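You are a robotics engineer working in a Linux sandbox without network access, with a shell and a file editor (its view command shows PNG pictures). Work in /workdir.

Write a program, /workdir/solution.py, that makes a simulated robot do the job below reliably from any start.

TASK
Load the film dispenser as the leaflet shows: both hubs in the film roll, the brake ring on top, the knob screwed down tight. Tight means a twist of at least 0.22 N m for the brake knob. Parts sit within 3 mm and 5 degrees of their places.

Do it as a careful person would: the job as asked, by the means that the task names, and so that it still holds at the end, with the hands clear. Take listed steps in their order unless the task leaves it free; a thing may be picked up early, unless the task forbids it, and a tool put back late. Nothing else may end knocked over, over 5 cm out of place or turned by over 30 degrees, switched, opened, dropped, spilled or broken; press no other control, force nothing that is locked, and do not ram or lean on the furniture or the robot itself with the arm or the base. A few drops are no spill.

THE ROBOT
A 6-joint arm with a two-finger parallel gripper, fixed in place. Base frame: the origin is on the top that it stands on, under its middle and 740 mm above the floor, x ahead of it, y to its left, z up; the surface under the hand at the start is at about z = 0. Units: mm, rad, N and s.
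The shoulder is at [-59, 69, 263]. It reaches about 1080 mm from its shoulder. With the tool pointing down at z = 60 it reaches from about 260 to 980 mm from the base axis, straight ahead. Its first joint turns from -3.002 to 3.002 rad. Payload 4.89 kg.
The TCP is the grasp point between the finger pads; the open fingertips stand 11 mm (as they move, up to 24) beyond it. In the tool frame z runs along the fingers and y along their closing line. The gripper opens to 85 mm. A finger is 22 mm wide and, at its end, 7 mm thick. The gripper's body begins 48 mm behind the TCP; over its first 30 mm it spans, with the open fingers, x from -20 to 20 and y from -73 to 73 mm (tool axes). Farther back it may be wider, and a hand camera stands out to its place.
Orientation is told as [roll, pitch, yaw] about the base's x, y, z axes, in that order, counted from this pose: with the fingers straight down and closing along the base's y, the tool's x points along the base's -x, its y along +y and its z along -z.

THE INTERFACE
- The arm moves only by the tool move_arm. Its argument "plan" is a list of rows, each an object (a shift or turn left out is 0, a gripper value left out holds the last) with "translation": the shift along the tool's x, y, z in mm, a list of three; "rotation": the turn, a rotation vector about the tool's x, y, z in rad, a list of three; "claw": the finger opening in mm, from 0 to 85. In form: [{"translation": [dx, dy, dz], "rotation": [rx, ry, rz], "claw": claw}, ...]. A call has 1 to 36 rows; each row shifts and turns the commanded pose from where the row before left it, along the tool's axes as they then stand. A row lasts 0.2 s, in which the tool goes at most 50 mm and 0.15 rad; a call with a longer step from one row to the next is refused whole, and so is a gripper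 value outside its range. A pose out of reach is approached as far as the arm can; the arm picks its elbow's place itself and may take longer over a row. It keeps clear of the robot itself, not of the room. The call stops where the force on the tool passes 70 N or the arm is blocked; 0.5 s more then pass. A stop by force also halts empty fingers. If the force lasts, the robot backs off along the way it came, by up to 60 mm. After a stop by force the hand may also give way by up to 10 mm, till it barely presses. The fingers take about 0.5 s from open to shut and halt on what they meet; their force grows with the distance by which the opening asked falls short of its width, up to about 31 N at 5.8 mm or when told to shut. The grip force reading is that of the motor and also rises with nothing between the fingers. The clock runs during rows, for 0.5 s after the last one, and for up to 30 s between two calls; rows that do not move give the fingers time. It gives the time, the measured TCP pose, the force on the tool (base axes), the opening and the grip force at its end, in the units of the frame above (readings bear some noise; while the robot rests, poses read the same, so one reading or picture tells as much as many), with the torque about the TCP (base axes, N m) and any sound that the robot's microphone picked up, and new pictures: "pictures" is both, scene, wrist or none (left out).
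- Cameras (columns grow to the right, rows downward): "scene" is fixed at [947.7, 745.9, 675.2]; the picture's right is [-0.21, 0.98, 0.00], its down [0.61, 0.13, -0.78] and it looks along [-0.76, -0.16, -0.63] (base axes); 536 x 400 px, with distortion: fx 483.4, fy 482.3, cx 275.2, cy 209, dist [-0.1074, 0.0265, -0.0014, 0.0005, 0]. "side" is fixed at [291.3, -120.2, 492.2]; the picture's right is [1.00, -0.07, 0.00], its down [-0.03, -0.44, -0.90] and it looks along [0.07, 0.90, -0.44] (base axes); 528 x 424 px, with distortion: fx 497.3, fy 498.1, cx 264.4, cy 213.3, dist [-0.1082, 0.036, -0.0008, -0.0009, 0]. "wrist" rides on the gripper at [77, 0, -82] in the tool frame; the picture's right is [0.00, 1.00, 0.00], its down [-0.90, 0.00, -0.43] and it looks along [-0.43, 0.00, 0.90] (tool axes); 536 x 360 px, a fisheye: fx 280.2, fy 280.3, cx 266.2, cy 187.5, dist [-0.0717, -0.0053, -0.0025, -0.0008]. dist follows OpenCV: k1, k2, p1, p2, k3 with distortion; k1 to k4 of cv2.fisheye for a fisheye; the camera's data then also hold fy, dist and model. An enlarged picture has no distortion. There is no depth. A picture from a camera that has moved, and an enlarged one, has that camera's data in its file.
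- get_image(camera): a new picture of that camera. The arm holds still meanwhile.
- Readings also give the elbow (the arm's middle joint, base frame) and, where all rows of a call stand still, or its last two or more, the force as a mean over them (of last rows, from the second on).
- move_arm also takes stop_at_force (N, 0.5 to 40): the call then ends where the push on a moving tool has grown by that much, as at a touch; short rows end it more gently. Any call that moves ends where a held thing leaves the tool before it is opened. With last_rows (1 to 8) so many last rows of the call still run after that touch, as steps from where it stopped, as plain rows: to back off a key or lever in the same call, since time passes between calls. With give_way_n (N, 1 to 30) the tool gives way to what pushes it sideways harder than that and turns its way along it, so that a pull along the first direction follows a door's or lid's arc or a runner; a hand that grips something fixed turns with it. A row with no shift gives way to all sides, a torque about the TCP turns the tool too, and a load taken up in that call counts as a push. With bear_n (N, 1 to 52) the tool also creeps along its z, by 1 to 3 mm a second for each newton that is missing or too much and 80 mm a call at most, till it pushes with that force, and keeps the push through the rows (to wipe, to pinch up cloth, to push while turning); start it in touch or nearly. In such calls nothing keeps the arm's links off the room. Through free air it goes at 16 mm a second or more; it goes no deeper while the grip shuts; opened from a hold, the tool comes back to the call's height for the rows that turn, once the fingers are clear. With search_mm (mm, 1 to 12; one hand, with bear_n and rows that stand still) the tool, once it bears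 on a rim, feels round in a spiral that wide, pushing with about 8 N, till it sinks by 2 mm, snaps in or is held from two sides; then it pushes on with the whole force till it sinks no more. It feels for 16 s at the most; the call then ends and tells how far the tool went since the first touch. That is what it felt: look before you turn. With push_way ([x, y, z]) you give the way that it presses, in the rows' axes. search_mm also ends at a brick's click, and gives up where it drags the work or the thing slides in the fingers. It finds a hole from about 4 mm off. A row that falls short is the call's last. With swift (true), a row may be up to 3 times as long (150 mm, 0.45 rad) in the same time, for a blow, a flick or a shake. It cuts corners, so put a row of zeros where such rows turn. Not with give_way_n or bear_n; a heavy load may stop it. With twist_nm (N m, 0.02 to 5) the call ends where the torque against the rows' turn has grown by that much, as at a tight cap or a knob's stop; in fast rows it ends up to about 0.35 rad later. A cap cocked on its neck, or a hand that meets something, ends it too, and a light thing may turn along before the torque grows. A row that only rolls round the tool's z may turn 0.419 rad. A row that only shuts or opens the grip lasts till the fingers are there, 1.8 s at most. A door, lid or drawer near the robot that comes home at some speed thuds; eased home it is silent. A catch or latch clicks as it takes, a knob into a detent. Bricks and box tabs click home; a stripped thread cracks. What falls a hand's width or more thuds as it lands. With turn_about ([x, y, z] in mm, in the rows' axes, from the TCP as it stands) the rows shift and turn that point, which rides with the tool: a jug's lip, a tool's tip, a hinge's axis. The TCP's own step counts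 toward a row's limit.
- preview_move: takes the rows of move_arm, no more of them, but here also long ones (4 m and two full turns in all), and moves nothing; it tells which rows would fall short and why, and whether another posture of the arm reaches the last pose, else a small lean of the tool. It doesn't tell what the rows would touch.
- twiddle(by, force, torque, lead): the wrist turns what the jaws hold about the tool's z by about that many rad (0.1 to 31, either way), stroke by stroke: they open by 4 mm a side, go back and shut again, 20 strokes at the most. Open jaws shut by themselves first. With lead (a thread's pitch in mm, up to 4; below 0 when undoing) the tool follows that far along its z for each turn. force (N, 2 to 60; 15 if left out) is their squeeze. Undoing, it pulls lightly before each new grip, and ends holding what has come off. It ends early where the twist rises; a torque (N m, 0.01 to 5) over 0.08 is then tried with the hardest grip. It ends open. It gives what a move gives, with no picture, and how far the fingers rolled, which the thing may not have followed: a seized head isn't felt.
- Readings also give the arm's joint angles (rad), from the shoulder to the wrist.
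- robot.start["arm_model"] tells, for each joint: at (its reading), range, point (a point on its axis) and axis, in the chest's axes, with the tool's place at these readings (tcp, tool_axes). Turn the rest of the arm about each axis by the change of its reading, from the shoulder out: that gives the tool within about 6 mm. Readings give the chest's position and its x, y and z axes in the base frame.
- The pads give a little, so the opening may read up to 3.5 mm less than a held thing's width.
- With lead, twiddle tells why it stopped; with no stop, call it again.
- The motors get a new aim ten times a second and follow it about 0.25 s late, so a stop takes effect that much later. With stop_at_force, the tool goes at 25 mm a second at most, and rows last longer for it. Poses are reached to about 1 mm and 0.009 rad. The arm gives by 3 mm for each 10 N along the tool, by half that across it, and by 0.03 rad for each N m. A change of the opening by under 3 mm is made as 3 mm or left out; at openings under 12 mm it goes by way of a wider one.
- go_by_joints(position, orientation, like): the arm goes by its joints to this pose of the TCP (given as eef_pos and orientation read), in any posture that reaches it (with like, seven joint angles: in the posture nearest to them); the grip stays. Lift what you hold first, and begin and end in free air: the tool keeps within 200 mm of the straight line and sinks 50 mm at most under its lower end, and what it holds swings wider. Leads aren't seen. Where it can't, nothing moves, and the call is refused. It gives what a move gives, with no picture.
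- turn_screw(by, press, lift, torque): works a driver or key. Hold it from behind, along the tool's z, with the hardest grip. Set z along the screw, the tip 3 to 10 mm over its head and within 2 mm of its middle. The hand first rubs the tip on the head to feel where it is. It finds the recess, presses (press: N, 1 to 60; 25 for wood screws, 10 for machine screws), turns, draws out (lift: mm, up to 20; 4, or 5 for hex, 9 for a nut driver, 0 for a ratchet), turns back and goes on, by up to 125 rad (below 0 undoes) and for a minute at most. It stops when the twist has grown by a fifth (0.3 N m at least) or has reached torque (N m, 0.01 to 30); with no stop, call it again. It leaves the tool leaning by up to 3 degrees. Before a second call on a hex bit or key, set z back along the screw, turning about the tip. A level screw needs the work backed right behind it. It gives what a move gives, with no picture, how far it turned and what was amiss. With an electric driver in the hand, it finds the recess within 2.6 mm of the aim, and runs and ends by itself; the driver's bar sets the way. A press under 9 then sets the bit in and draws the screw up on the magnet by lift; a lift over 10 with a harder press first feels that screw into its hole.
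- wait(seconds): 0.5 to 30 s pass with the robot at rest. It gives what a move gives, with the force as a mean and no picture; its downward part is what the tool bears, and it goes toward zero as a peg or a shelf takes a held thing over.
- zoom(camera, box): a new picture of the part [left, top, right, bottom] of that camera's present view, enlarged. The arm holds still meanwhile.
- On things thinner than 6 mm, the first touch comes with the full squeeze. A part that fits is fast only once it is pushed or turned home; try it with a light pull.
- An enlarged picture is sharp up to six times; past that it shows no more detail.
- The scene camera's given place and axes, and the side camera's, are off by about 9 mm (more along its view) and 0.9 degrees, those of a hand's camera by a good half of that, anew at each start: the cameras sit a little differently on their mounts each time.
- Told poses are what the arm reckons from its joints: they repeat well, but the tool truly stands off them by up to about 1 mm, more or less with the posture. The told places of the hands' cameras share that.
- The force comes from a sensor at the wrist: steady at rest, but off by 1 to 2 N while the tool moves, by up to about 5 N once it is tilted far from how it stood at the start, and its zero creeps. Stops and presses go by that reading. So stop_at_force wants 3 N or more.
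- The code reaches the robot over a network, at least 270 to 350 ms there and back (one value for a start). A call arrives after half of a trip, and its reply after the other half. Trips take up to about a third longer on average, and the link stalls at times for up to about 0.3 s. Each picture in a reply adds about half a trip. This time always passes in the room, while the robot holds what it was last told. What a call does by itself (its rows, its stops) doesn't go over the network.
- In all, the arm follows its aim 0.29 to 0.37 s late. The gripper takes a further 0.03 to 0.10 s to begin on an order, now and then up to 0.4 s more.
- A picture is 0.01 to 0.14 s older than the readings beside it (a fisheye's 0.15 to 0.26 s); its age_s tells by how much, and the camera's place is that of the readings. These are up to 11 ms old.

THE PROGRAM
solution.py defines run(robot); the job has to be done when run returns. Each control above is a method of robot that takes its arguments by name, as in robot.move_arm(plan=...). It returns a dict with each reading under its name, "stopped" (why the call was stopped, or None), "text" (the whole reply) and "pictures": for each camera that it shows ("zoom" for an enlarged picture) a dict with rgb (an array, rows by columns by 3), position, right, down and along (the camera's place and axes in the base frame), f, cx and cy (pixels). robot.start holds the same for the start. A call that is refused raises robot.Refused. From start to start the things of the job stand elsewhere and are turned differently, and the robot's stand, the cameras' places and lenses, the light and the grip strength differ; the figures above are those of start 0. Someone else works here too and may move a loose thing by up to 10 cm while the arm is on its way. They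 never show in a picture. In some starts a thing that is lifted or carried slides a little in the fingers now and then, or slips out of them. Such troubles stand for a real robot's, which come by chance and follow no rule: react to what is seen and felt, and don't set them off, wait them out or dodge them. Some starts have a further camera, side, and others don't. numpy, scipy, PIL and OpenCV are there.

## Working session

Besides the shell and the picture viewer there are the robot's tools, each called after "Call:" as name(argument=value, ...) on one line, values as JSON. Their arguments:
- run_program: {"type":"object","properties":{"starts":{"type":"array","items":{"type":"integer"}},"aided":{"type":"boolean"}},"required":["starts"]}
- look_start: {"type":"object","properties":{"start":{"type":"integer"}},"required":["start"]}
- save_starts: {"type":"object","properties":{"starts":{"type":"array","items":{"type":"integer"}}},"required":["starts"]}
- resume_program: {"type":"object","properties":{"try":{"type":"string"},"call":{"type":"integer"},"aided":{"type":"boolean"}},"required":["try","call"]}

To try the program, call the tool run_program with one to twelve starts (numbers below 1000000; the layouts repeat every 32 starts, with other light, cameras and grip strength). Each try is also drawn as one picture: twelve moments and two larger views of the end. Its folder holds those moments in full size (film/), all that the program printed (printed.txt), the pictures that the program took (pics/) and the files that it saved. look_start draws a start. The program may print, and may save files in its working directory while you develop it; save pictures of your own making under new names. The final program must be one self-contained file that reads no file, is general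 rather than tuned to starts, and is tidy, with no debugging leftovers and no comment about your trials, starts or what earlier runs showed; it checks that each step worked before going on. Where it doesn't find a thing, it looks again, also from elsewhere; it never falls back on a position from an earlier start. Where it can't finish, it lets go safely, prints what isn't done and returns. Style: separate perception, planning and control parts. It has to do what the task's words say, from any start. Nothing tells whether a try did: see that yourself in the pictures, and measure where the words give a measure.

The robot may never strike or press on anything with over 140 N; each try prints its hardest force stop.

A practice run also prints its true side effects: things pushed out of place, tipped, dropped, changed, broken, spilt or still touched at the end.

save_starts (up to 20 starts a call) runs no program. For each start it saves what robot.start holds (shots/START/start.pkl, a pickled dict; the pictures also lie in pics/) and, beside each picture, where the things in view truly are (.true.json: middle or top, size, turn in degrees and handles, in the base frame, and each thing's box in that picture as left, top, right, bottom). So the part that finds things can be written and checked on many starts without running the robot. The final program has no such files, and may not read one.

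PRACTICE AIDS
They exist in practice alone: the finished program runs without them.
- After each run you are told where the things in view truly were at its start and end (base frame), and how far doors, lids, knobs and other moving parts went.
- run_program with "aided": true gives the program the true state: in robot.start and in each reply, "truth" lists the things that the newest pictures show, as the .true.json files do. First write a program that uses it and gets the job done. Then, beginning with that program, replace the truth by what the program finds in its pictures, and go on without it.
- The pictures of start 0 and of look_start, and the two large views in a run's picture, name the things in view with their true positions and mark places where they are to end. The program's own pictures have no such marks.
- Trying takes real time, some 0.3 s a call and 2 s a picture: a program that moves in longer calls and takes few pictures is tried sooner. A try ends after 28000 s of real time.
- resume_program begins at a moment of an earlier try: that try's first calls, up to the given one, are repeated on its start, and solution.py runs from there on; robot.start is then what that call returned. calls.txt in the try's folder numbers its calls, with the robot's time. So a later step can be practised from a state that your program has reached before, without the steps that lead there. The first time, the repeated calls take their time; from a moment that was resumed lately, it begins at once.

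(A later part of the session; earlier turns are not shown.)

```bash
cd /workdir && echo 303; awk '/TEST DROP black/,/TEST DROP roll/' runs/028_start303/debug.txt | grep -E '^(>>|PICK|SET|DRAW|THREAD|pick|LOC)|(examine|confirm)' | cut -c1-135 | head -48; echo 707; awk '/TEST DROP orange/,0' runs/028_start707/debug.txt | grep -E '^(>>|PICK|SET|DRAW|THREAD|pick|LOC)|(examine|confirm)|thud|FORCE' | cut -c1-135 | head -56
```

```text
303
>> Setback: TEST DROP black hub.
 confirm film dispenser log 26 m 0.90 [ 478.3 -363.2 0.2] t0.1 moved [0.8 0.2 0.2] ERR [0.7 0.1 0.6] tilt 0 0.2s
LOCATE black hub
 examine black hub log 29 m 0.44 None true [550.0, -354.0, 22.0] tilt 150 0.8s
 examine black hub log 30 m 0.00 None true [550.0, -354.0, 22.0] tilt 150 0.7s
 examine black hub log 31 m 0.19 None true [550.0, -354.0, 22.0] tilt 150 0.8s
 examine black hub log 32 m 0.98 [ 551.7 -345.5 25.2] t146.6 ERR [ 7.7 2. -10.1] tilt 150 1.4s
PICK_UP black hub
pick lean 0.12 roll 2.7 w 56 op 78.0 release 1.8
 confirm film roll log 33 m 0.92 [ 597.9 -365.2 0.1] t0.0 moved [ 4.3 -0.7 0.5] ERR [-0.2 0.8 0.1] tilt 0 0.2s
 confirm black hub log 34 m 0.37 None true [550.0, -354.0, 22.0] tilt 150 0.1s
 examine black hub log 35 m 0.66 None true [550.0, -354.0, 22.0] tilt 150 1.7s
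LOCATE black hub
 examine black hub log 36 m 0.00 None true [550.0, -354.0, 22.0] tilt 150 1.0s
 examine black hub log 37 m 0.37 None true [550.0, -354.0, 22.0] tilt 150 1.1s
 examine black hub log 38 m 0.33 None true [550.0, -354.0, 22.0] tilt 150 0.7s
 examine black hub log 39 m 0.00 None true [550.0, -354.0, 22.0] tilt 150 1.0s
 examine black hub log 40 m 0.41 None true [550.0, -354.0, 22.0] tilt 150 0.8s
 examine black hub log 41 m 0.36 None true [550.0, -354.0, 22.0] tilt 150 0.9s
 examine black hub log 42 m 0.96 [ 549.7 -347. 28.4] t148.6 ERR [ 5.8 1.4 -7.3] tilt 150 1.4s
>> Setback: the black hub was not where it had been seen.
PICK_UP black hub
pick lean 0.01 roll 2.9 w 56 op 78.0 release 1.8
 confirm film roll log 43 m 0.90 [ 598. -365.6 -0.5] t0.0 moved [ 4.4 -1.2 -0.1] ERR [-0. 0.3 -0.5] tilt 0 0.2s
 confirm black hub log 44 m 0.00 None true [550.0, -354.0, 22.0] tilt 150 0.0s
 examine black hub log 45 m 0.00 None true [550.0, -354.0, 22.0] tilt 150 1.0s
LOCATE black hub
 examine black hub log 46 m 0.13 None true [550.0, -354.0, 22.0] tilt 150 1.0s
 examine black hub log 47 m 0.27 None true [550.0, -354.0, 22.0] tilt 150 0.5s
 examine black hub log 48 m 0.00 None true [550.0, -354.0, 22.0] tilt 150 0.7s
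 examine black hub log 49 m 0.42 None true [550.0, -354.0, 22.0] tilt 150 0.7s
 examine black hub log 50 m 0.45 None true [550.0, -354.0, 22.0] tilt 150 0.6s
 examine black hub log 51 m 0.90 [ 549.7 -346.9 28.8] t148.6 ERR [ 5.8 1.4 -6.8] tilt 150 1.2s
>> Setback: the black hub was not where it had been seen.
PICK_UP black hub
pick lean 0.01 roll 2.9 w 56 op 78.0 release 1.8
 confirm film roll log 52 m 0.89 [ 598. -365.2 0.2] t0.1 moved [ 4.4 -0.8 0.6] ERR [-0.1 0.7 0.2] tilt 0 0.2s
 confirm black hub log 53 m 0.00 None true [550.0, -354.0, 22.0] tilt 150 0.0s
 examine black hub log 54 m 0.00 None true [550.0, -354.0, 22.0] tilt 150 1.0s
LOCATE black hub
 examine black hub log 55 m 0.39 None true [550.0, -354.0, 22.0] tilt 150 1.1s
 examine black hub log 56 m 0.04 None true [550.0, -354.0, 22.0] tilt 150 0.9s
 examine black hub log 57 m 0.72 None true [550.0, -354.0, 22.0] tilt 150 0.8s
 examine black hub log 58 m 0.35 None true [550.0, -354.0, 22.0] tilt 150 0.7s
 examine black hub log 59 m 0.00 None true [550.0, -354.0, 22.0] tilt 150 0.9s
 examine black hub log 60 m 0.42 None true [550.0, -354.0, 22.0] tilt 150 0.8s
 examine black hub log 61 m 0.33 None true [550.0, -354.0, 22.0] tilt 150 0.7s
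 examine black hub log 62 m 0.37 None true [550.0, -354.0, 22.0] tilt 150 0.9s
707
>> Setback: TEST DROP orange hub.
#227 move 1 t389 [927.9 66.5 229. ] F [0.6, 0.6, -0.1] Tz 0.02 w 85.1 g 0.1 heard: thud, thud
 confirm film dispenser log 60 m 0.88 [923.1 109. -0.5] t0.1 moved [-0.2 -0. -0.5] ERR [-0.7 2.1 -0.1] tilt 0 0.2s
LOCATE orange hub
 examine orange hub log 63 m 0.39 None true [-268.0, -967.0, -718.0] tilt 69 2.2s
 examine orange hub log 64 m 0.87 None true [-268.0, -967.0, -718.0] tilt 69 1.2s
 examine orange hub log 65 m 0.36 None true [-268.0, -967.0, -718.0] tilt 69 2.3s
 examine orange hub log 66 m 0.50 None true [-268.0, -967.0, -718.0] tilt 69 1.0s
 examine orange hub log 67 m 0.64 None true [-268.0, -967.0, -718.0] tilt 69 1.1s
 examine orange hub log 67 m -1.00 None true [-268.0, -967.0, -718.0] tilt 69 0.0s
 examine orange hub log 68 m 0.50 None true [-268.0, -967.0, -718.0] tilt 69 1.0s
 examine orange hub log 69 m 0.64 None true [-268.0, -967.0, -718.0] tilt 69 0.7s
 examine orange hub log 69 m -1.00 None true [-268.0, -967.0, -718.0] tilt 69 0.0s
 examine orange hub log 70 m 0.19 None true [-268.0, -967.0, -718.0] tilt 69 0.8s
 examine orange hub log 71 m 0.00 None true [-268.0, -967.0, -718.0] tilt 69 1.1s
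 examine orange hub log 72 m 0.41 None true [-268.0, -967.0, -718.0] tilt 69 0.9s
 examine orange hub log 73 m 0.41 None true [-268.0, -967.0, -718.0] tilt 69 2.0s
 examine orange hub log 74 m 0.12 None true [-268.0, -967.0, -718.0] tilt 69 0.9s
 examine orange hub log 75 m 0.88 [921.3 106.1 106.7] t1.7 ERR [1189.5 1073.6 841.7] tilt 69 0.2s
PICK_UP orange hub
pick lean 0.03 roll -1.2 w 50 op 72.0 release None
 confirm orange hub log 76 m 0.50 None true [-268.0, -967.0, -718.0] tilt 69 0.1s
 examine orange hub log 77 m 0.81 None true [-268.0, -967.0, -718.0] tilt 69 2.7s
LOCATE orange hub
 examine orange hub log 78 m 0.68 None true [-268.0, -967.0, -718.0] tilt 69 2.2s
 examine orange hub log 79 m 0.80 None true [-268.0, -967.0, -718.0] tilt 69 2.2s
 examine orange hub log 80 m 0.61 None true [-268.0, -967.0, -718.0] tilt 69 2.1s
 examine orange hub log 81 m 0.87 None true [-268.0, -967.0, -718.0] tilt 69 1.1s
 examine orange hub log 82 m 0.31 None true [-268.0, -967.0, -718.0] tilt 69 2.1s
 examine orange hub log 83 m 0.42 None true [-268.0, -967.0, -718.0] tilt 69 0.9s
 examine orange hub log 84 m 0.61 None true [-268.0, -967.0, -718.0] tilt 69 1.0s
 examine orange hub log 84 m -1.00 None true [-268.0, -967.0, -718.0] tilt 69 0.0s
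 examine orange hub log 85 m 0.49 None true [-268.0, -967.0, -718.0] tilt 69 0.9s
 examine orange hub log 86 m 0.62 None true [-268.0, -967.0, -718.0] tilt 69 0.9s
 examine orange hub log 87 m 0.45 None true [-268.0, -967.0, -718.0] tilt 69 0.9s
 examine orange hub log 88 m 0.65 None true [-268.0, -967.0, -718.0] tilt 69 0.9s
 examine orange hub log 88 m -1.00 None true [-268.0, -967.0, -718.0] tilt 69 0.0s
 examine orange hub log 89 m 0.31 None true [-268.0, -967.0, -718.0] tilt 69 1.0s
 examine orange hub log 90 m 0.00 None true [-268.0, -967.0, -718.0] tilt 69 1.1s
 examine orange hub log 91 m 0.39 None true [-268.0, -967.0, -718.0] tilt 69 0.9s
 examine orange hub log 92 m 0.37 None true [-268.0, -967.0, -718.0] tilt 69 2.0s
 examine orange hub log 93 m 0.07 None true [-268.0, -967.0, -718.0] tilt 69 0.9s
 examine orange hub log 94 m 0.86 [921.5 106.2 106.5] t1.2 ERR [1189.6 1073.5 841.5] tilt 69 0.2s
>> Setback: the orange hub was not where it had been seen.
PICK_UP orange hub
pick lean 0.02 roll -1.3 w 50 op 72.0 release None
 confirm orange hub log 95 m 0.53 None true [-268.0, -967.0, -718.0] tilt 69 0.1s
 examine orange hub log 96 m 0.89 None true [-268.0, -967.0, -718.0] tilt 69 2.5s
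LOCATE orange hub
 examine orange hub log 97 m 0.67 None true [-268.0, -967.0, -718.0] tilt 69 2.0s
 examine orange hub log 98 m 0.52 None true [-268.0, -967.0, -718.0] tilt 69 2.2s
 examine orange hub log 99 m 0.41 None true [-268.0, -967.0, -718.0] tilt 69 2.1s
 examine orange hub log 100 m 0.88 None true [-268.0, -967.0, -718.0] tilt 69 1.1s
 examine orange hub log 101 m 0.37 None true [-268.0, -967.0, -718.0] tilt 69 2.1s
 examine orange hub log 102 m 0.52 None true [-268.0, -967.0, -718.0] tilt 69 0.8s
 examine orange hub log 103 m 0.52 None true [-268.0, -967.0, -718.0] tilt 69 1.0s
```

```bash
cd /workdir && ls dev dev/src && wc -l dev/src/* && cat dev/build.sh && cat dev/sub.py
```

```text
dev:
a.png
b.png
bay.pkl
bay.py
bay2.py
bay3.py
bench.py
benchcol.py
build.sh
bundle.py
col.py
common.py
debug.py
det.py
drops.py
e1.py
e2.py
e3.py
leaf.pkl
lib0.py
m4.pkl
m4b.pkl
m_scene.png
m_side.png
m_wrist.png
measure.py
mont.py
ok.py
perch.py
plan.py
plan2.py
plan3.py
pole.py
r417.py
rollcol.py
rp.py
seg.sh
shape.py
sol.py
spots.py
src
stat.py
sub.py
t.py
v1.py
v2.py
v3.py
vl.py
vw.py
white.py
white2.py
x_drop.py
x_prev.py
x_sp.py
x_t2.py
x_t3.py
x_tight.py
x_tip.py
yaws.py

dev/src:
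01_head.py
02_models.py
03_fit.py
04_eyes.py
05_plan.py
06_control.py
  179 dev/src/01_head.py
  175 dev/src/02_models.py
  332 dev/src/03_fit.py
  132 dev/src/04_eyes.py
  451 dev/src/05_plan.py
  489 dev/src/06_control.py
 1758 total
cat /workdir/dev/src/*.py > /workdir/dev/sol.py
cp /workdir/dev/sol.py /workdir/solution.py
if [ "$1" != final ]; then cat /workdir/dev/debug.py $1 >> /workdir/solution.py; fi
def sub(f,a,b):
    import glob; p=glob.glob(f'/workdir/dev/src/0{f}*')[0]; s=open(p).read(); assert s.count(a)==1,(f,a,s.count(a)); open(p,'w').write(s.replace(a,b))
```

```bash
cd /workdir && cat dev/src/01_head* dev/src/04_eyes*
```

```text
"""Load the film dispenser: black hub, film roll, orange hub, brake ring, brake knob.

Sections: geometry, models of the things and the hand, perception, planning, control, the job.
Units are mm, rad, N and N m. A pose is a 4 x 4 matrix in the robot's base frame.
"""
from contextlib import suppress
from dataclasses import dataclass, field
from functools import cached_property, lru_cache
from itertools import islice, pairwise, product

import cv2
import numpy as np
from scipy import ndimage
from scipy.optimize import least_squares
from scipy.spatial import ConvexHull
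from scipy.spatial.transform import Rotation

# ======================================================================================
# Geometry
# ======================================================================================

UP = np.array([0.0, 0.0, 1.0])


def frame(axes=None, origin=(0, 0, 0)):
    """Pose(s) from axes and origin(s); leading dimensions broadcast."""
    axes = np.eye(3) if axes is None else np.asarray(axes)
    origin = np.asarray(origin, float)
    pose = np.zeros(np.broadcast_shapes(axes.shape[:-2], origin.shape[:-1]) + (4, 4))
    pose[..., :3, :3], pose[..., :3, 3], pose[..., 3, 3] = axes, origin, 1.0
    return pose


def turn(axis, angle):
    """Rotation matrices about the coordinate axis 'x', 'y' or 'z'."""
    angle = np.asarray(angle, float)
    return Rotation.from_euler(axis, angle.reshape(-1, 1)).as_matrix().reshape(angle.shape + (3, 3))


def rotation_vector(axes):
    return Rotation.from_matrix(axes).as_rotvec()


def apply(pose, points):
    """Points (n x 3) carried by one pose, or by each of several."""
    return np.asarray(points, float) @ np.swapaxes(pose[..., :3, :3], -1, -2) + pose[..., None, :3, 3]


def point_of(pose, point):
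    return pose[..., :3, :3] @ np.asarray(point, float) + pose[..., :3, 3]


def shifted(pose, shift):
    return frame(pose[..., :3, :3], pose[..., :3, 3] + shift)


def nudged(pose, change):
    """The pose shifted by change[:3] and turned on the spot by change[3:], in base axes."""
    return frame(Rotation.from_rotvec(change[3:]).as_matrix() @ pose[:3, :3], pose[:3, 3] + change[:3])


def length(vectors):
    return np.linalg.norm(vectors, axis=-1)


def apart(poses, other):
    """How far poses are from another, with turns counted at a hand's length."""
    return length(apply(poses - other, 100 * np.eye(3))).max(axis=-1)


def unit(vectors):
    return vectors / (length(vectors)[..., None] + 1e-12)


def wrapped(angle):
    return (angle + np.pi) % (2 * np.pi) - np.pi


def bearing(vector):
    return np.arctan2(vector[..., 1], vector[..., 0])


def heading(angle):
    """Level unit vector(s) with that bearing."""
    return np.stack([np.cos(angle), np.sin(angle), np.zeros_like(angle)], axis=-1)


def all_round(count):
    return np.arange(count) * 2 * np.pi / count


def tilt_of(pose):
    return float(np.arccos(np.clip(pose[2, 2], -1, 1)))


def tool_axes(yaw, lean):
    """The hand with a level closing line. A positive lean brings its camera to the top."""
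    return turn("z", yaw) @ np.diag([-1.0, 1.0, -1.0]) @ turn("y", lean)


def yaw_of(tool):
    return bearing(tool[..., :3, 1]) - np.pi / 2


class Convex:
    """A convex solid, as the cameras see it."""

    def __init__(self, points):
        hull = ConvexHull(points)
        self.points, self.volume = hull.points, hull.volume
        self.facets = hull.equations
        self.planes = np.unique(hull.equations.round(5), axis=0)
        facet, corner = np.nonzero(hull.neighbors > np.arange(len(hull.neighbors))[:, None])
        self.edge_facets = np.column_stack([facet, hull.neighbors[facet, corner]])
        self.edges = hull.points[hull.simplices[facet[:, None], (corner[:, None] + [1, 2]) % 3]]

    def rim(self, eye):
        """The edges that bound the solid as seen from the eye."""
        facing = (self.facets[:, :3] @ eye + self.facets[:, 3] > 0)[self.edge_facets]
        return self.edges[facing[:, 0] != facing[:, 1]]

    def crosses(self, eye, points, beyond=0.0):
        """Whether the sight line to each point, and so far beyond it, passes through the solid."""
        slope = unit(points - eye) @ self.planes[:, :3].T + 1e-12
        meet = -(self.planes[:, :3] @ eye + self.planes[:, 3] + 0.05) / slope
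        enter = np.where(slope < 0, meet, 0.0).max(axis=1)
        leave = np.where(slope > 0, meet, np.inf).min(axis=1)
        return np.minimum(leave, length(points - eye) + beyond) > enter


@dataclass(frozen=True)
class Block:
    """A box whose upright edges may be rounded, up to a cylinder; used for clearances."""
    low: tuple
    high: tuple
    rounding: float = 0.0

    def distance(self, points):
        low, high = np.array(self.low, float), np.array(self.high, float)
        out = np.abs(points - (low + high) / 2) - (high - low) / 2
        x, y, z = out[..., 0] + self.rounding, out[..., 1] + self.rounding, out[..., 2]
        side = np.hypot(np.maximum(x, 0), np.maximum(y, 0)) + np.minimum(np.maximum(x, y), 0) - self.rounding
        return np.hypot(np.maximum(side, 0), np.maximum(z, 0)) + np.minimum(np.maximum(side, z), 0)

    def raised(self, height):
        return Block(self.low[:2] + (self.low[2] + height,), self.high[:2] + (self.high[2] + height,), self.rounding)

    def corners(self):
        return np.array(list(product(*zip(self.low, self.high))), float)

    def skin(self, spacing):
        """Points spread over the surface."""
        ticks = [np.linspace(a, b, int(np.ceil((b - a) / spacing)) + 1) for a, b in zip(self.low, self.high)]
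        points = np.array(list(product(*ticks)))
        points = points[((points == self.low) | (points == self.high)).any(axis=1)]
        core = np.clip(points[:, :2], np.add(self.low[:2], self.rounding), np.subtract(self.high[:2], self.rounding))
        points[:, :2] = core + self.rounding * unit(points[:, :2] - core)
        return points


def cylinder(radius, bottom, top, x=0.0, y=0.0):
    return Block((x - radius, y - radius, bottom), (x + radius, y + radius, top), radius)


def circle(radius, z, count=48):
    return radius * heading(all_round(count)) + z * UP


def lathe(*profile, y=0.0):
    """A convex solid of revolution from (radius, height) pairs."""
    return Convex(np.vstack([circle(radius, z) for radius, z in profile]) + [0, y, 0])


def loop(points):
    """The edges of the closed line through the points."""
    points = np.asarray(points, float)
    return np.stack([points, np.roll(points, -1, axis=0)], axis=1)



class Eyes:
    """Takes pictures and finds things in them. Positions come from the wrist camera; fixed cameras give hints."""

    def __init__(self, robot, arm, room):
        self.robot, self.arm, self.room = robot, arm, room
        self.fixed = [camera for camera in robot.start["pictures"] if camera != "wrist"]
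        self.finder = View(robot.start["pictures"]["wrist"])
        self.mount = np.linalg.inv(arm.pose) @ self.finder.told
        self.mount_error = np.eye(4)
        self.standing = (15, 15, 15, 0.03, 0.03, 0.3)      # loose until the mount is calibrated

    def blockers(self, subject):
        return self.room.blockers(subject) + self.arm.blockers(subject)

    def wrist_view(self, picture, subject):
        view = View(picture, self.mount_error)
        view.blockers = self.blockers(subject)
        return view

    def wide(self, camera="wrist", subject=None):
        picture = self.robot.get_image(camera=camera)["pictures"][camera]
        if camera == "wrist":
            return self.wrist_view(picture, subject)
        view = View(picture)
        view.blockers = self.room.blockers(subject)
        return view

    def close_up(self, subject, points, margin):
        """An enlarged wrist picture of the points and a margin round them; None if they are out of view."""
        self.finder.pose = self.arm.pose @ self.mount @ self.mount_error
        pixels = self.finder.project(points)
        pixels = pixels[self.finder.holds(pixels)]
        if len(pixels) < len(points) / 3:
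            return None
        border = margin * self.finder.scale(points.mean(axis=0)) + 8
        corners = np.clip([pixels.min(axis=0) - border, pixels.max(axis=0) + border], 0, self.finder.shape)
        reply = self.robot.zoom(camera="wrist", box=corners.astype(int).ravel().tolist())
        return self.wrist_view(reply["pictures"]["zoom"], subject)

    def confirm(self, thing, pose, reach, least=LIKELY):
        """The thing's pose if it is seen within reach of this one, else None."""
        view = self.close_up(thing, apply(pose, thing.points), reach)
        if view is None:
            return None
        search = OutlineSearch(view, reach * view.scale(point_of(pose, thing.middle)))
        slack = LYING if thing in PARTS and tilt_of(pose) > 0.02 else self.standing
        found = max(match(thing, guess, view, slack) for guess in (pose, search.slide(thing, pose)[1]))
        return found.pose if found.merit > least else None

    def gone(self):
        """The things whose places are in plain sight from here, but which are not there."""
        view, gone = self.wide(), []
        for thing, pose in self.room.places.items():
            view.blockers = self.blockers(thing)
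            in_sight = unit(pose[:3, 3] - view.eye) @ view.pose[:3, 2] > 0.7 and share_in_sight(thing, pose, view) > 0.7
            if in_sight and colour_share(thing, pose, view) < 0.4 and self.confirm(thing, pose, 10, POOR) is None:
                gone.append(thing)
        return gone

    def examine(self, thing, spot, reach=45.0):
        """The best match for the thing within reach of the spot, however it lies or is perched."""
        view = self.close_up(thing, spot + thing.size * np.vstack([np.eye(3), -np.eye(3)]), reach)
        if view is None:
            return Match(frame(origin=spot), 0.0)
        if any(length(spot - perch) < 45 for perch in self.room.perches()):
            return recognise(thing, view, spot, reach, PERCH[2] + np.arange(-50, 11, 15), ANYHOW)
        return recognise(thing, view, spot, reach, self.room.floors_near(thing, spot), self.standing)

    def spots(self, thing, camera):
        spots = colour_spots(thing, self.wide(camera, thing))
        return spots[self.room.on_bench(spots)]

    def scan(self, thing, *hints):
        """The best match for the thing from here: at a patch of its colour, at a hinted spot, or on the perch."""
        spots, best = self.spots(thing, "wrist"), Match(frame(), 0.0)
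        for spot in (*spots[:1], *hints, *spots[1:3], *self.room.perches()):
            best = max(best, self.examine(thing, spot))
            if best.merit > FAIR:
                break
        return best

    def on_spindle(self, part):
        """The part's pose if it is on the spindle at any height, else None."""
        for top in (part.seat + 9, SPINDLE_TOP):
            guesses = [frame(axes, self.room.spindle + height * UP)
                       for axes in attitudes(part, (0.0,)) for height in np.arange(part.seat, top, 4)]
            view = self.close_up(part, np.vstack([apply(guesses[end], part.points) for end in (0, -1)]), 8)
            if view is not None:
                found = max(matches(part, guesses, OutlineSearch(view, 0), (1, 1, 4, 0.01, 0.01, 0.3)))
                if found.merit > LIKELY:
                    return found.pose
        return None

    def in_hand(self, load):
        """The load with its pose in the fingers as now seen, or None."""
        part, pose = load.part, self.arm.pose @ load.pose
        view = self.close_up(part, apply(pose, part.points), 12)
        slack = (3, 3, 3, 0.05, 0.05, 0.05)
        found = match(part, pose, view, slack)
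        if found.merit < SURE:
            pads = fingertip(self.arm.opening) - 8
            slips = [self.arm.pose @ frame(turn("y", swing), (pads + sag) * UP) @ shifted(load.pose, -pads * UP)
                     for swing, sag in product(np.arange(-0.45, 0.5, 0.15), (0, 5, 10, 15, 20))]
            search = OutlineSearch(view, 12 * view.scale(pose[:3, 3]))
            found = max(found, *matches(part, slips, search, slack))
        return Load(part, np.linalg.inv(self.arm.pose) @ found.pose) if found.merit > LIKELY else None

    def calibrate(self, looks):
        """Find how the camera truly sits from (tool pose, seen dispenser pose) pairs.

        Gives the dispenser's pose, or None if the looks do not agree.
        """
        marks = np.vstack([DISPENSER.blocks[0].corners(), SPINDLE_TOP * UP, (0, 84, 130)])
        seen = [apply(np.linalg.inv(tool @ self.mount @ self.mount_error) @ pose, marks) for tool, pose in looks]

        def standing_at(x, y, z, yaw):
            return frame(turn("z", yaw), (x, y, z))

        def misfit(values):
            mount, points = self.mount @ nudged(np.eye(4), values[:6]), apply(standing_at(*values[6:]), marks)
            misses = [(unit(apply(np.linalg.inv(tool @ mount), points)) - unit(sight)) * length(sight)[:, None]
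                      for (tool, _), sight in zip(looks, seen)]
            return np.r_[np.ravel(misses), values[:3] / 15, values[3:6] / 0.02, values[8] / 0.5]

        first = looks[0][1]
        values = least_squares(misfit, np.r_[np.zeros(6), first[:2, 3], 0, bearing(first[:3, 0])], loss="soft_l1").x
        if np.sqrt(np.mean(misfit(values) ** 2)) > 0.7:
            return None
        self.mount_error, self.standing = nudged(np.eye(4), values[:6]), STANDING
        return standing_at(*values[6:])
```

```bash
cd /workdir && cat dev/src/05_plan*
```

```text
# ======================================================================================
# Planning
# ======================================================================================

LEAST_GAP, GOOD_GAP = 3.0, 30.0
TIP_GAP = 2.0                # between the fingertips and what lies under them
ROOMY, SNUG = 22.0, 8.0      # how much wider than a part the fingers come round it
STANDOFF = 55.0              # the last stretch to a grip, along the fingers
LIFT = 35.0                  # the height of a part's foot over the open bench,
HOVER = SPINDLE_TOP + 22     # and over everything on it


class Kinematics:
    """The arm's joints and links for given poses of the tool, from the model that the robot tells."""
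    LINK_RADII = np.array([62, 62, 55, 40, 40, 40, 40, 55, 62, 62, 62, 62])
    UPPER_ARM_RADIUS = 65

    def __init__(self, start):
        model = start["arm_model"]
        real = [index for index, axis in enumerate(model["axis"]) if any(axis)]
        point, axis, self.ranges = (np.array(model[key], float)[real] for key in ("point", "axis", "range"))
        self.shoulder = point[0] + start["chest position"]
        self.upper_arm, self.forearm = length(np.cross(np.diff(point[1:4], axis=0), axis[1]))
        self.offset = (point[4] - point[0]) @ axis[1]
        self.wrist = abs((point[5] - point[4]) @ axis[4])
        self.hand = (model["tcp"] - point[4]) @ axis[5]

    def solve(self, tools):
        """Joint angles (n x 6), how far they stay from their limits (n), and centres of the links (n x 12 x 3)."""
        along = tools[:, :3, 2]
        outer = tools[:, :3, 3] - self.hand * along - self.shoulder
        radius = np.maximum(length(outer[:, :2]), self.offset)
        base = bearing(outer) - np.arcsin(self.offset / radius)
        ahead, aside = heading(base), heading(base + np.pi / 2)
        back = unit(np.cross(aside, along))
        inner = outer + self.wrist * back
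        out, up = (inner * ahead).sum(axis=1), inner[:, 2]
        bend = np.arccos(np.clip((out ** 2 + up ** 2 - self.upper_arm ** 2 - self.forearm ** 2)
                                 / (2 * self.upper_arm * self.forearm), -1, 1))
        lift = np.arctan2(out, up) - np.arctan2(np.sin(bend), self.upper_arm / self.forearm + np.cos(bend))
        pitch = np.arctan2(-(along * ahead).sum(axis=1), -along[:, 2])
        roll = np.arctan2(-(back * tools[:, :3, 1]).sum(axis=1), (back * tools[:, :3, 0]).sum(axis=1))
        joints = np.column_stack([base, lift, bend, lift + bend - pitch, np.arccos((along * aside).sum(axis=1)), roll])
        spare = np.minimum(joints - self.ranges[:, 0], (self.ranges[:, 1] - joints) * (1, 1, 3, 1, 1, 1))
        spare = np.minimum(spare.min(axis=1), radius / self.offset - 1.1)
        elbow = self.upper_arm * (np.sin(lift)[:, None] * ahead + np.cos(lift)[:, None] * UP)
        forearm = [elbow + share * (inner - self.offset * aside - elbow) for share in np.linspace(1, 0, 7)]
        elbow_joint = [elbow + share * self.offset * aside for share in (0.5, 1.0, 1.3)]
        return joints, spare, self.shoulder + np.stack([outer, inner, *forearm, *elbow_joint], axis=1)

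    def along_upper_arm(self, links):
        """Points along the upper arm (n x 8 x 3), for links as solve gives them."""
        return links[:, [-2]] + np.linspace(0, 1, 8)[:, None] * (self.shoulder - links[:, [-4]])

    def roll(self, tool):
        return self.solve(tool[None])[0][0, 5]

    def within_reach(self, tool, spare=0.2):
        """The pose, shifted towards the robot or away from it until the joints have so much to spare."""
        outward = heading(bearing(tool[:3, 3] - self.shoulder))
        steps = np.array(sorted(range(-200, 101, 10), key=abs))
        tools = shifted(tool, steps[:, None] * outward)
        return tools[np.minimum(self.solve(tools)[1], spare).argmax()]


class Room:
    """Where the leaflet, the dispenser and the loose parts were last seen."""

    def __init__(self):
        self.leaflet = None
        self.places = {}
        self.loaded = 0
        self.landmarks = {}      # where each thing was first seen: there the bench is sure to be

    @property
    def stack(self):
        return dispenser_with(self.loaded)

    @property
    def spindle(self):
        return self.places[self.stack][:3, 3]

    @property
    def middle(self):
        return np.mean(list(self.landmarks.values()), axis=0)

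    def note(self, thing, pose):
        spot = pose[:3, 3] * (1, 1, 0)
        self.landmarks.setdefault(thing.name, spot)
        self.places[thing] = pose if thing in PARTS else frame(turn("z", bearing(pose[:3, 0])), spot)

    def count_loaded(self, part):
        self.places.pop(part, None)
        pose = self.places.pop(self.stack)
        self.loaded += 1
        self.places[self.stack] = pose

    def others(self, subject):
        return {thing: pose for thing, pose in self.places.items() if thing is not subject}

    def fixtures(self):
        """The (block, pose) pairs of all that stays where it is."""
        fixtures = [(block, np.eye(4)) for block in STAND]
        if self.leaflet is not None:
            card = Block(tuple(np.subtract(LEAFLET_CARD.low, 8)), tuple(np.add(LEAFLET_CARD.high, 8)))
            fixtures += [(card, self.leaflet @ LEAFLET_FACE), (LEAFLET_PROP, self.leaflet), (WALL, self.leaflet)]
        return fixtures

    def blockers(self, subject):
        """The (solid, pose) pairs that may hide the subject."""
        blockers = [(solid, pose) for thing, pose in self.others(subject).items() for solid in thing.solids]
        blockers.append((Convex(STAND[0].corners()), np.eye(4)))
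        if self.leaflet is not None:
            blockers.append((Convex(LEAFLET_CARD.corners()), self.leaflet @ LEAFLET_FACE))
        return blockers

    def on_bench(self, points):
        return BENCH.distance(apply(np.linalg.inv(self.leaflet), points)) < 0

    def floors_near(self, thing, spot):
        """The heights of the surfaces that the thing may lie on near the spot."""
        if thing in PARTS and self.stack in self.places:
            local = point_of(np.linalg.inv(self.places[self.stack]), spot * (1, 1, 0))
            if DISPENSER.blocks[0].distance(local) < 30:
                return 0.0, PLATE_TOP
        return (0.0,)

    def perches(self):
        """The places high above the bench where a part may have caught."""
        if self.stack in self.places and ROLL in PARTS[:self.loaded]:
            return [point_of(self.places[self.stack], PERCH)]
        return []

    def clearance(self, points, part):
        """How far the points are from everything but that part."""
        blocks = [(block, pose) for thing, pose in self.others(part).items() for block in thing.blocks]
        blocks += self.fixtures()
        return np.min([block.distance(apply(np.linalg.inv(pose), points)) for block, pose in blocks], axis=0)

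    def ways_out(self, part):
        """For each free bearing: the least shift that gives the part room, and what is gained by it."""
        pose = self.places[part]
        skin = apply(pose, np.vstack(part.skins)) + 35 * UP      # raised, as the plate is no hindrance
        inward = (self.middle - pose[:3, 3]) / 35
        steps = np.arange(20, 81, 5)
        for way in heading(all_round(16)):
            gaps = np.array([min(self.clearance(skin + step * way, part).min(), 18) for step in steps])
            best = gaps.argmax()
            if gaps[:best + 1].min() > -3:
                rocking = 10 * abs(way @ pose[:3, 2])      # a part on its side rolls across its axis, but rocks along it
                yield steps[best] * way, 3 * gaps[best] - 0.15 * steps[best] + way @ inward - rocking

    def free_spots(self, part, shoulder):
        """A few roomy places, far from the bench's edge and handy for the robot, each with how awkward it is."""
        marks = np.array(list(self.landmarks.values()))
        spots = np.unique(np.round((marks[:, None, None] + marks[:, None] + marks).reshape(-1, 3) / 90) * 30, axis=0)
        unhandy = np.maximum(np.abs(length(spots[:, :2] - shoulder[:2]) - 560) - 100, 0)
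        outward = np.maximum(-apply(np.linalg.inv(self.leaflet), spots)[:, 1] - 180, 0)
        cost = 0.005 * (unhandy + outward) - 0.01 * np.minimum(self.clearance(spots, part), 130)
        for _ in range(3):
            best = cost.argmin()
            yield spots[best], cost[best]
            cost[length(spots - spots[best]) < 70] += 10


@dataclass
class Pick:
    tool: np.ndarray             # where the fingers close
    width: float                 # of the part between them
    opening: float               # with which they come round it
    release_tilt: float = None   # the part's tilt when it is set down again; None if it goes on the spindle


def waist_grips(part, leans=np.linspace(-0.9, 0.9, 25)):
    """Tool poses in the part's frame that hold it deep by its waist."""
    radius, bottom, _ = part.waist
    grips = []
    for lean in leans:
        axes = tool_axes(0.0, lean)
        side = -1 if lean >= 0 else 1                  # the pad's lowest corner
        corner = (-side * PAD_HALF_WIDTH * max(0.0, 1 - abs(lean) / 0.6), 0, bottom + TIP_GAP)
        grips.append(frame(axes, corner - axes @ (side * PAD_HALF_WIDTH, 0, fingertip(2 * radius))))
    return np.array(grips)


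TURNING_GRIP = waist_grips(KNOB, [0.0])[0]


def girth_grips(part):
    """Tool poses in the part's frame that hold it across its widest band, from all sides."""
    radius, bottom, top = part.girth
    tip = fingertip(2 * radius)
    return np.array([frame(axes, (bottom + top) / 2 * UP - axes @ (x, 0, tip - depth))
                     for axes in tool_axes(0.0, all_round(48)) for x, depth in ((0, 11), (0, 6), (-6, 4), (6, 4))])


def backed_off(tools, distance=STANDOFF):
    return tools @ frame(origin=-distance * UP)


def upright(part, pose, up=UP):
    """The same pose, with a part whose ends are alike counted as the right way up."""
    return pose @ frame(turn("x", np.pi), 2 * part.middle) if part.reversible and pose[:3, 2] @ up < 0 else pose


def squared(pose):
    """The same pose of a round part, turned about its axis until its y axis is level."""
    return frame(turn("z", bearing(pose[:3, 2])) @ turn("y", tilt_of(pose)), pose[:3, 3])


def realigned(tool, before, after):
    """The tool pose that goes along with a round part from one pose to another, without turning about its axis."""
    axes = Rotation.align_vectors([after[:3, 2]], [before[:3, 2]])[0].as_matrix()
    return frame(axes, after[:3, 3] - axes @ before[:3, 3]) @ tool


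class Planner:
    """Chooses grips, viewpoints and routes that the arm can reach and that keep it clear of everything."""

    def __init__(self, kinematics, room, arm):
        self.kinematics, self.room, self.arm = kinematics, room, arm

    def gaps(self, tools, links, opening, load=None, places=None):
        """Clearance of each obstacle (rows) from the hand, the arm and the load at each pose (columns)."""
        hand = hand_model(round(opening))
        cargo = np.vstack([apply(load.pose, skin) for skin in load.part.skins]) if load else np.empty((0, 3))
        outer = np.vstack([hand.skin, hand.tips, cargo])
        backs = np.linalg.inv(tools)

        def from_links(block, back):
            return (block.distance(apply(back, links)) - Kinematics.LINK_RADII).min(axis=1)

        def from_hand(points):
            return np.min([block.distance(points).min(axis=1) for block in hand.blocks], axis=0)

        bench = np.hstack([apply(tools, hand.skin)[..., 2], links[..., 2] - Kinematics.LINK_RADII]).min(axis=1)
        upper_arm = from_hand(apply(backs, self.kinematics.along_upper_arm(links))) - Kinematics.UPPER_ARM_RADIUS
        rows = [bench, upper_arm]
        for block, pose in self.room.fixtures():
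            back = np.linalg.inv(pose)
            row = from_links(block, back)
            near = block.distance(point_of(back @ tools, -60 * UP)) < 220
            row[near] = np.minimum(row[near], block.distance(apply(back @ tools[near], outer)).min(axis=1))
            rows.append(row)
        for thing, pose in (self.room.places if places is None else places).items():
            back = np.linalg.inv(pose)
            for block, skin in zip(thing.blocks, thing.skins):
                row = from_links(block, back)
                near = block.distance(point_of(back @ tools, -60 * UP)) < 220
                from_load = block.distance(apply(back @ tools[near], cargo)).min(axis=1, initial=np.inf)
                row[near] = np.min([row[near], from_hand(apply(backs[near] @ pose, skin)), from_load], axis=0)
                rows.append(row)
        return np.array(rows)

    def cost(self, tools, opening, load=None, places=None):
        """How awkward each of the poses is; infinite where it cannot be taken."""
        flat = tools.reshape(-1, 4, 4)
        joints, spare, links = self.kinematics.solve(flat)
        usable = (spare > 0.1) & (flat[:, 2, 2] < -0.35)
        gaps = self.gaps(flat[usable], links[usable], opening, load, places)
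        cost = np.full(len(flat), np.inf)
        cost[usable] = np.where(gaps < LEAST_GAP, np.inf, 6 * np.maximum(1 - gaps / GOOD_GAP, 0) ** 3).sum(axis=0)
        cost += (4 * np.maximum(1 - spare / 0.6, 0) ** 2 + np.arccos(np.clip(-flat[:, 2, 2], -1, 1))
                 + 0.03 * np.abs(joints[:, 5] - self.kinematics.roll(self.arm.pose)))
        for failed in self.arm.missed:
            cost += 5 * (apart(flat, failed) < 70)
        return cost.reshape(tools.shape[:-2])

    def threading(self, part, grips):
        """For each grip and each yaw: the tool pose with the part on its seat, and the cost of getting it there."""
        tools = frame(turn("z", all_round(24)), self.room.spindle + part.seat * UP) @ grips[:, None]
        places = self.room.others(part)
        places[DISPENSER] = places.pop(self.room.stack)
        opening = 2 * part.waist[0] + 20
        hovers = self.hover(part, tools)
        cost = self.cost(tools, opening, places=places) + self.cost(hovers, opening, places=places)
        off_middle = length((hovers - tools)[..., :2, 3] + (self.room.spindle - self.room.middle)[:2])
        cost += 0.006 * off_middle     # keep the part over the bench
        cost += self.cost(shifted(tools, (HOVER - part.seat) * UP), opening, places={})
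        if part is KNOB:     # leave the wrist room for the first turn
            cost += 0.5 * np.abs(self.kinematics.solve(tools.reshape(-1, 4, 4))[0][:, 5] + 2).reshape(cost.shape)
        return tools, cost

    def hover(self, part, seated):
        """The pose above and beside the spindle from which the camera sees the dispenser past the held part."""
        above = shifted(seated, (HOVER - part.seat) * UP)
        camera, sight = point_of(above, WRIST_CAMERA), above[..., :3, :3] @ (-0.13, 0, 1)
        seen = camera + sight * (SPINDLE_TOP / 2 - camera[..., 2:]) / np.minimum(sight[..., 2:], -0.3)
        return shifted(above, (self.room.spindle - seen) * (1, 1, 0))

    def setting_down(self, part, grips, tilt, width):
        """For each grip and each way of resting the part on a free spot: the tool pose and its cost."""
        rests, costs = zip(*[(part.resting(axes @ turn("y", lean), spot), cost)
                             for spot, cost in self.room.free_spots(part, self.kinematics.shoulder)
                             for lean in {tilt, -tilt} for axes in turn("z", all_round(8))])
        tools = np.array(rests) @ grips[:, None]
        return tools, self.gripping_cost(part, tools, width, width + ROOMY) + costs

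    def gripping_cost(self, part, tools, width, opening):
        """How awkward it is to come round the part at each of the poses and to shut the fingers there."""
        cost = np.full(tools.shape[:-2], np.inf)
        tips = np.vstack([hand_model(round(span)).tips for span in (width, opening)])
        clear = apply(tools, tips)[..., 2].min(axis=-1) > 0.3
        cost[clear] = self.cost(tools[clear], opening, places=self.room.others(part))
        clear = np.isfinite(cost)
        cost[clear] += self.cost(backed_off(tools[clear]), opening, places=self.room.others(part))
        return cost + 5 * np.abs(tools[..., 2, 1])

    def best_picks(self, part, grips, spins, width, opening, release):
        """The few of the grips, spun about the part's axis, that are handiest both to take and for what follows."""
        body = hand_model(round(width)).blocks[4:]
        skin = apply(np.linalg.inv(grips), np.vstack(part.skins))
        grips = grips[np.min([block.distance(skin).min(axis=1) for block in body], axis=0) > 0.5]
        pose = squared(upright(part, self.room.places[part]))
        tools = pose @ frame(turn("z", spins)) @ grips[:, None]
        cost = self.gripping_cost(part, tools, width, opening)
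        usable = np.isfinite(cost).any(axis=1)
        _, onward = (self.threading(part, grips[usable]) if release is None
                     else self.setting_down(part, grips[usable], release, width))
        cost[usable] += onward.min(axis=1, keepdims=True)
        return [Pick(tool, width, opening, release) for tool in cheapest(tools, cost)]

    def picks(self, part):
        """Ways to take the part: for the spindle if it can be, else to set it down in a better way."""
        tilt = tilt_of(upright(part, self.room.places[part]))
        ways = [(girth_grips(part), part.girth, release) for release in part.releases if release < tilt - 0.3]
        ways.append((girth_grips(part), part.girth, tilt))
        if tilt < 1.0:
            for_spindle = TURNING_GRIP[None] if part is KNOB else waist_grips(part)
            ways = [(for_spindle, part.waist, None), (waist_grips(part), part.waist, 0.0)] + ways
        spin_counts = (2, 24) if abs(np.cos(tilt)) < 0.53 else (24,)     # on its side, a level closing line comes first
        for count, spare, (grips, (radius, _, _), release) in product(spin_counts, (ROOMY, SNUG), ways):
            yield from self.best_picks(part, grips, all_round(count), 2 * radius, 2 * radius + spare, release)

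    def drags(self, part):
        """The best pairs of tool poses (from, to) that draw the part into the open with shut fingers on its top."""
        points = apply(self.room.places[part], part.points)
        top = points[points[:, 2] > points[:, 2].max() - 1]
        axes = tool_axes(all_round(16)[:, None], np.array([-0.5, 0.25, 0.6, 0.9, 1.2])).reshape(-1, 3, 3)
        lower_edge = fingertip(0) * axes[..., 2] - PAD_HALF_WIDTH * axes[..., 0] * np.sign(axes[:, 2:, 0])
        centred = frame(axes, top.mean(axis=0) - lower_edge)
        strokes, costs = [np.empty((0, 2, 4, 4))], [[]]
        for (shift, gain), off_centre in product(self.room.ways_out(part), (0.0, 0.35)):
            way = unit(shift)
            starts = shifted(centred[axes[..., 2] @ way < 0.3], off_centre * np.ptp(top @ way) * way)
            tools = np.array([starts, shifted(starts, shift), shifted(starts, shift / 3), backed_off(starts)])
            strokes.append(tools[:2].swapaxes(0, 1))
            costs.append(self.cost(tools, 0, places=self.room.others(part)).max(axis=0) + 30 * off_centre - gain)
        return cheapest(np.vstack(strokes), np.hstack(costs), 30)

    def viewpoints(self, target, aim, lean=0.0, roll=None):
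        """Poses that have the target at the point aim of the tool frame, near that lean and wrist roll if it can be."""
        leans = np.array([-0.6, -0.3, 0.0, 0.3, 0.6])[:, None]
        axes = tool_axes(all_round(24), leans)
        tools = frame(axes, target - axes @ np.array(aim, float))
        cost = self.cost(tools, self.arm.opening, self.arm.load) + 3 * np.abs(leans - lean)
        cost[self.lowest(tools) < HOVER] = np.inf
        if roll is not None:
            cost += np.abs(self.kinematics.solve(tools.reshape(-1, 4, 4))[0][:, 5] - roll).reshape(cost.shape)
        return cheapest(tools, cost)

    def lowest(self, tools):
        """The height of the lowest point of the fingers and their load."""
        points = hand_model(round(self.arm.opening)).tips
        if self.arm.load:
            points = np.vstack([points, apply(self.arm.load.pose, self.arm.load.part.points)])
        return apply(tools, points)[..., 2].min(axis=-1)

    def sweep(self, start, end):
        """Closely spaced poses from one to the other, turning the way round that the wrist allows."""
        (first, last), _, _ = self.kinematics.solve(np.array([start, end]))
        allowed = (last[0] - first[0]) - (last[5] - first[5])
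        swing = allowed + wrapped(yaw_of(end) - yaw_of(start) - allowed)
        rest = rotation_vector((turn("z", swing) @ start[:3, :3]).T @ end[:3, :3])
        shift = end[:3, 3] - start[:3, 3]
        count = int(max(length(shift) / 12, np.hypot(swing, length(rest)) / 0.045)) + 1
        shares = np.arange(1, count + 1)[:, None] / count
        return frame(turn("z", swing * shares[:, 0]) @ start[:3, :3] @ Rotation.from_rotvec(rest * shares).as_matrix(),
                     start[:3, 3] + shares * shift)

    def low_road(self, start, goal):
        """Corners that take a load towards the goal no higher than it has to be, for as far as there is ample room."""
        corners = [start]
        for height in (LIFT, LIFT + 50):
            first = self.at_least(corners[-1], height)
            last = shifted(goal, (first - goal)[2, 3] * UP)
            way = self.at_least(np.concatenate([first[None], self.sweep(first, last)]), height)
            _, spare, links = self.kinematics.solve(way)
            gaps = self.gaps(way, links, self.arm.opening, self.arm.load)
            clear = (gaps > np.minimum(gaps[:, :1] - 2, 45)).all(axis=0) & (spare > min(spare[0] - 0.01, 0.2))
            corners += [first, way[np.cumprod(clear).sum() - 1]]
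            if clear.all():
                break
        return corners[1:]

    def high_roads(self, start, goal):
        """Lists of corners that lead over the top of everything on the bench."""
        if length((goal - start)[:2, 3]) < 60:
            yield []
        for height, tuck in product((HOVER, 290, 350), (0, 60, 150)):
            ends = [self.at_least(pose, height) for pose in (start, goal)]
            radii = [length((pose[:3, 3] - self.kinematics.shoulder)[:2]) for pose in ends]
            ends = [self.kinematics.within_reach(self.at_radius(pose, radius + np.clip(500 - radius, -tuck, tuck)))
                    for pose, radius in zip(ends, radii)]
            yield ends
            way = self.sweep(*ends)
            for radius in (max(radii) + 20, 500):
                yield [ends[0], self.at_radius(way[len(way) // 2], radius), ends[1]]
            plumb = [self.at_least(frame(tool_axes(yaw_of(end), 0.0), end[:3, 3]), height) for end in ends]
            yield [ends[0], *map(self.kinematics.within_reach, plumb), ends[1]]

    def roads(self, start, goal):
        """Lists of corners to pass on the way, the plainest first."""
        if self.arm.load:
            low = self.low_road(start, goal)
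            yield from (low + corners for corners in islice(self.high_roads(low[-1], goal), 5))
        yield from self.high_roads(start, goal)
        first, last = backed_off(start), backed_off(goal, 2 * STANDOFF)
        yield from ([first] + corners + [last] for corners in islice(self.high_roads(first, last), 5))

    def at_least(self, tools, height):
        """The poses, raised as far as is needed to have the fingers and their load that high."""
        return shifted(tools, np.maximum(height - self.lowest(tools), 0)[..., None] * UP)

    def at_radius(self, pose, radius):
        out = (pose[:3, 3] - self.kinematics.shoulder) * (1, 1, 0)
        return shifted(pose, radius * unit(out) - out)

    def routes(self, goal):
        """The clear ways from here to the goal, the narrow ones last, each as legs of closely spaced poses."""
        start, narrow = self.arm.pose, []
        for corners in self.roads(start, goal):
            legs = [self.sweep(a, b) for a, b in pairwise([start, *corners, goal]) if apart(a, b) > 0.5 or b is goal]
            tools = np.concatenate([start[None]] + legs)
            joints, spare, links = self.kinematics.solve(tools)
            if spare.min() < min(0.06, spare[0] - 0.01) or np.abs(np.diff(joints[:, 5])).max() > 1:
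                continue
            gaps = np.vstack([self.gaps(tools, links, self.arm.opening, self.arm.load), self.lowest(tools)])
            closest = gaps[gaps < gaps[:, [0, -1]].min(axis=1, keepdims=True) - 2].min(initial=np.inf)
            if closest > GOOD_GAP / 2:
                yield legs
            elif closest > 2 * LEAST_GAP:
                narrow.append(legs)
        yield from narrow


def cheapest(options, cost, count=4):
    """The few cheapest of the options that are possible at all."""
    order = np.argsort(cost, axis=None)[:count]
    return options[np.unravel_index(order[np.isfinite(cost.ravel()[order])], cost.shape)]
```

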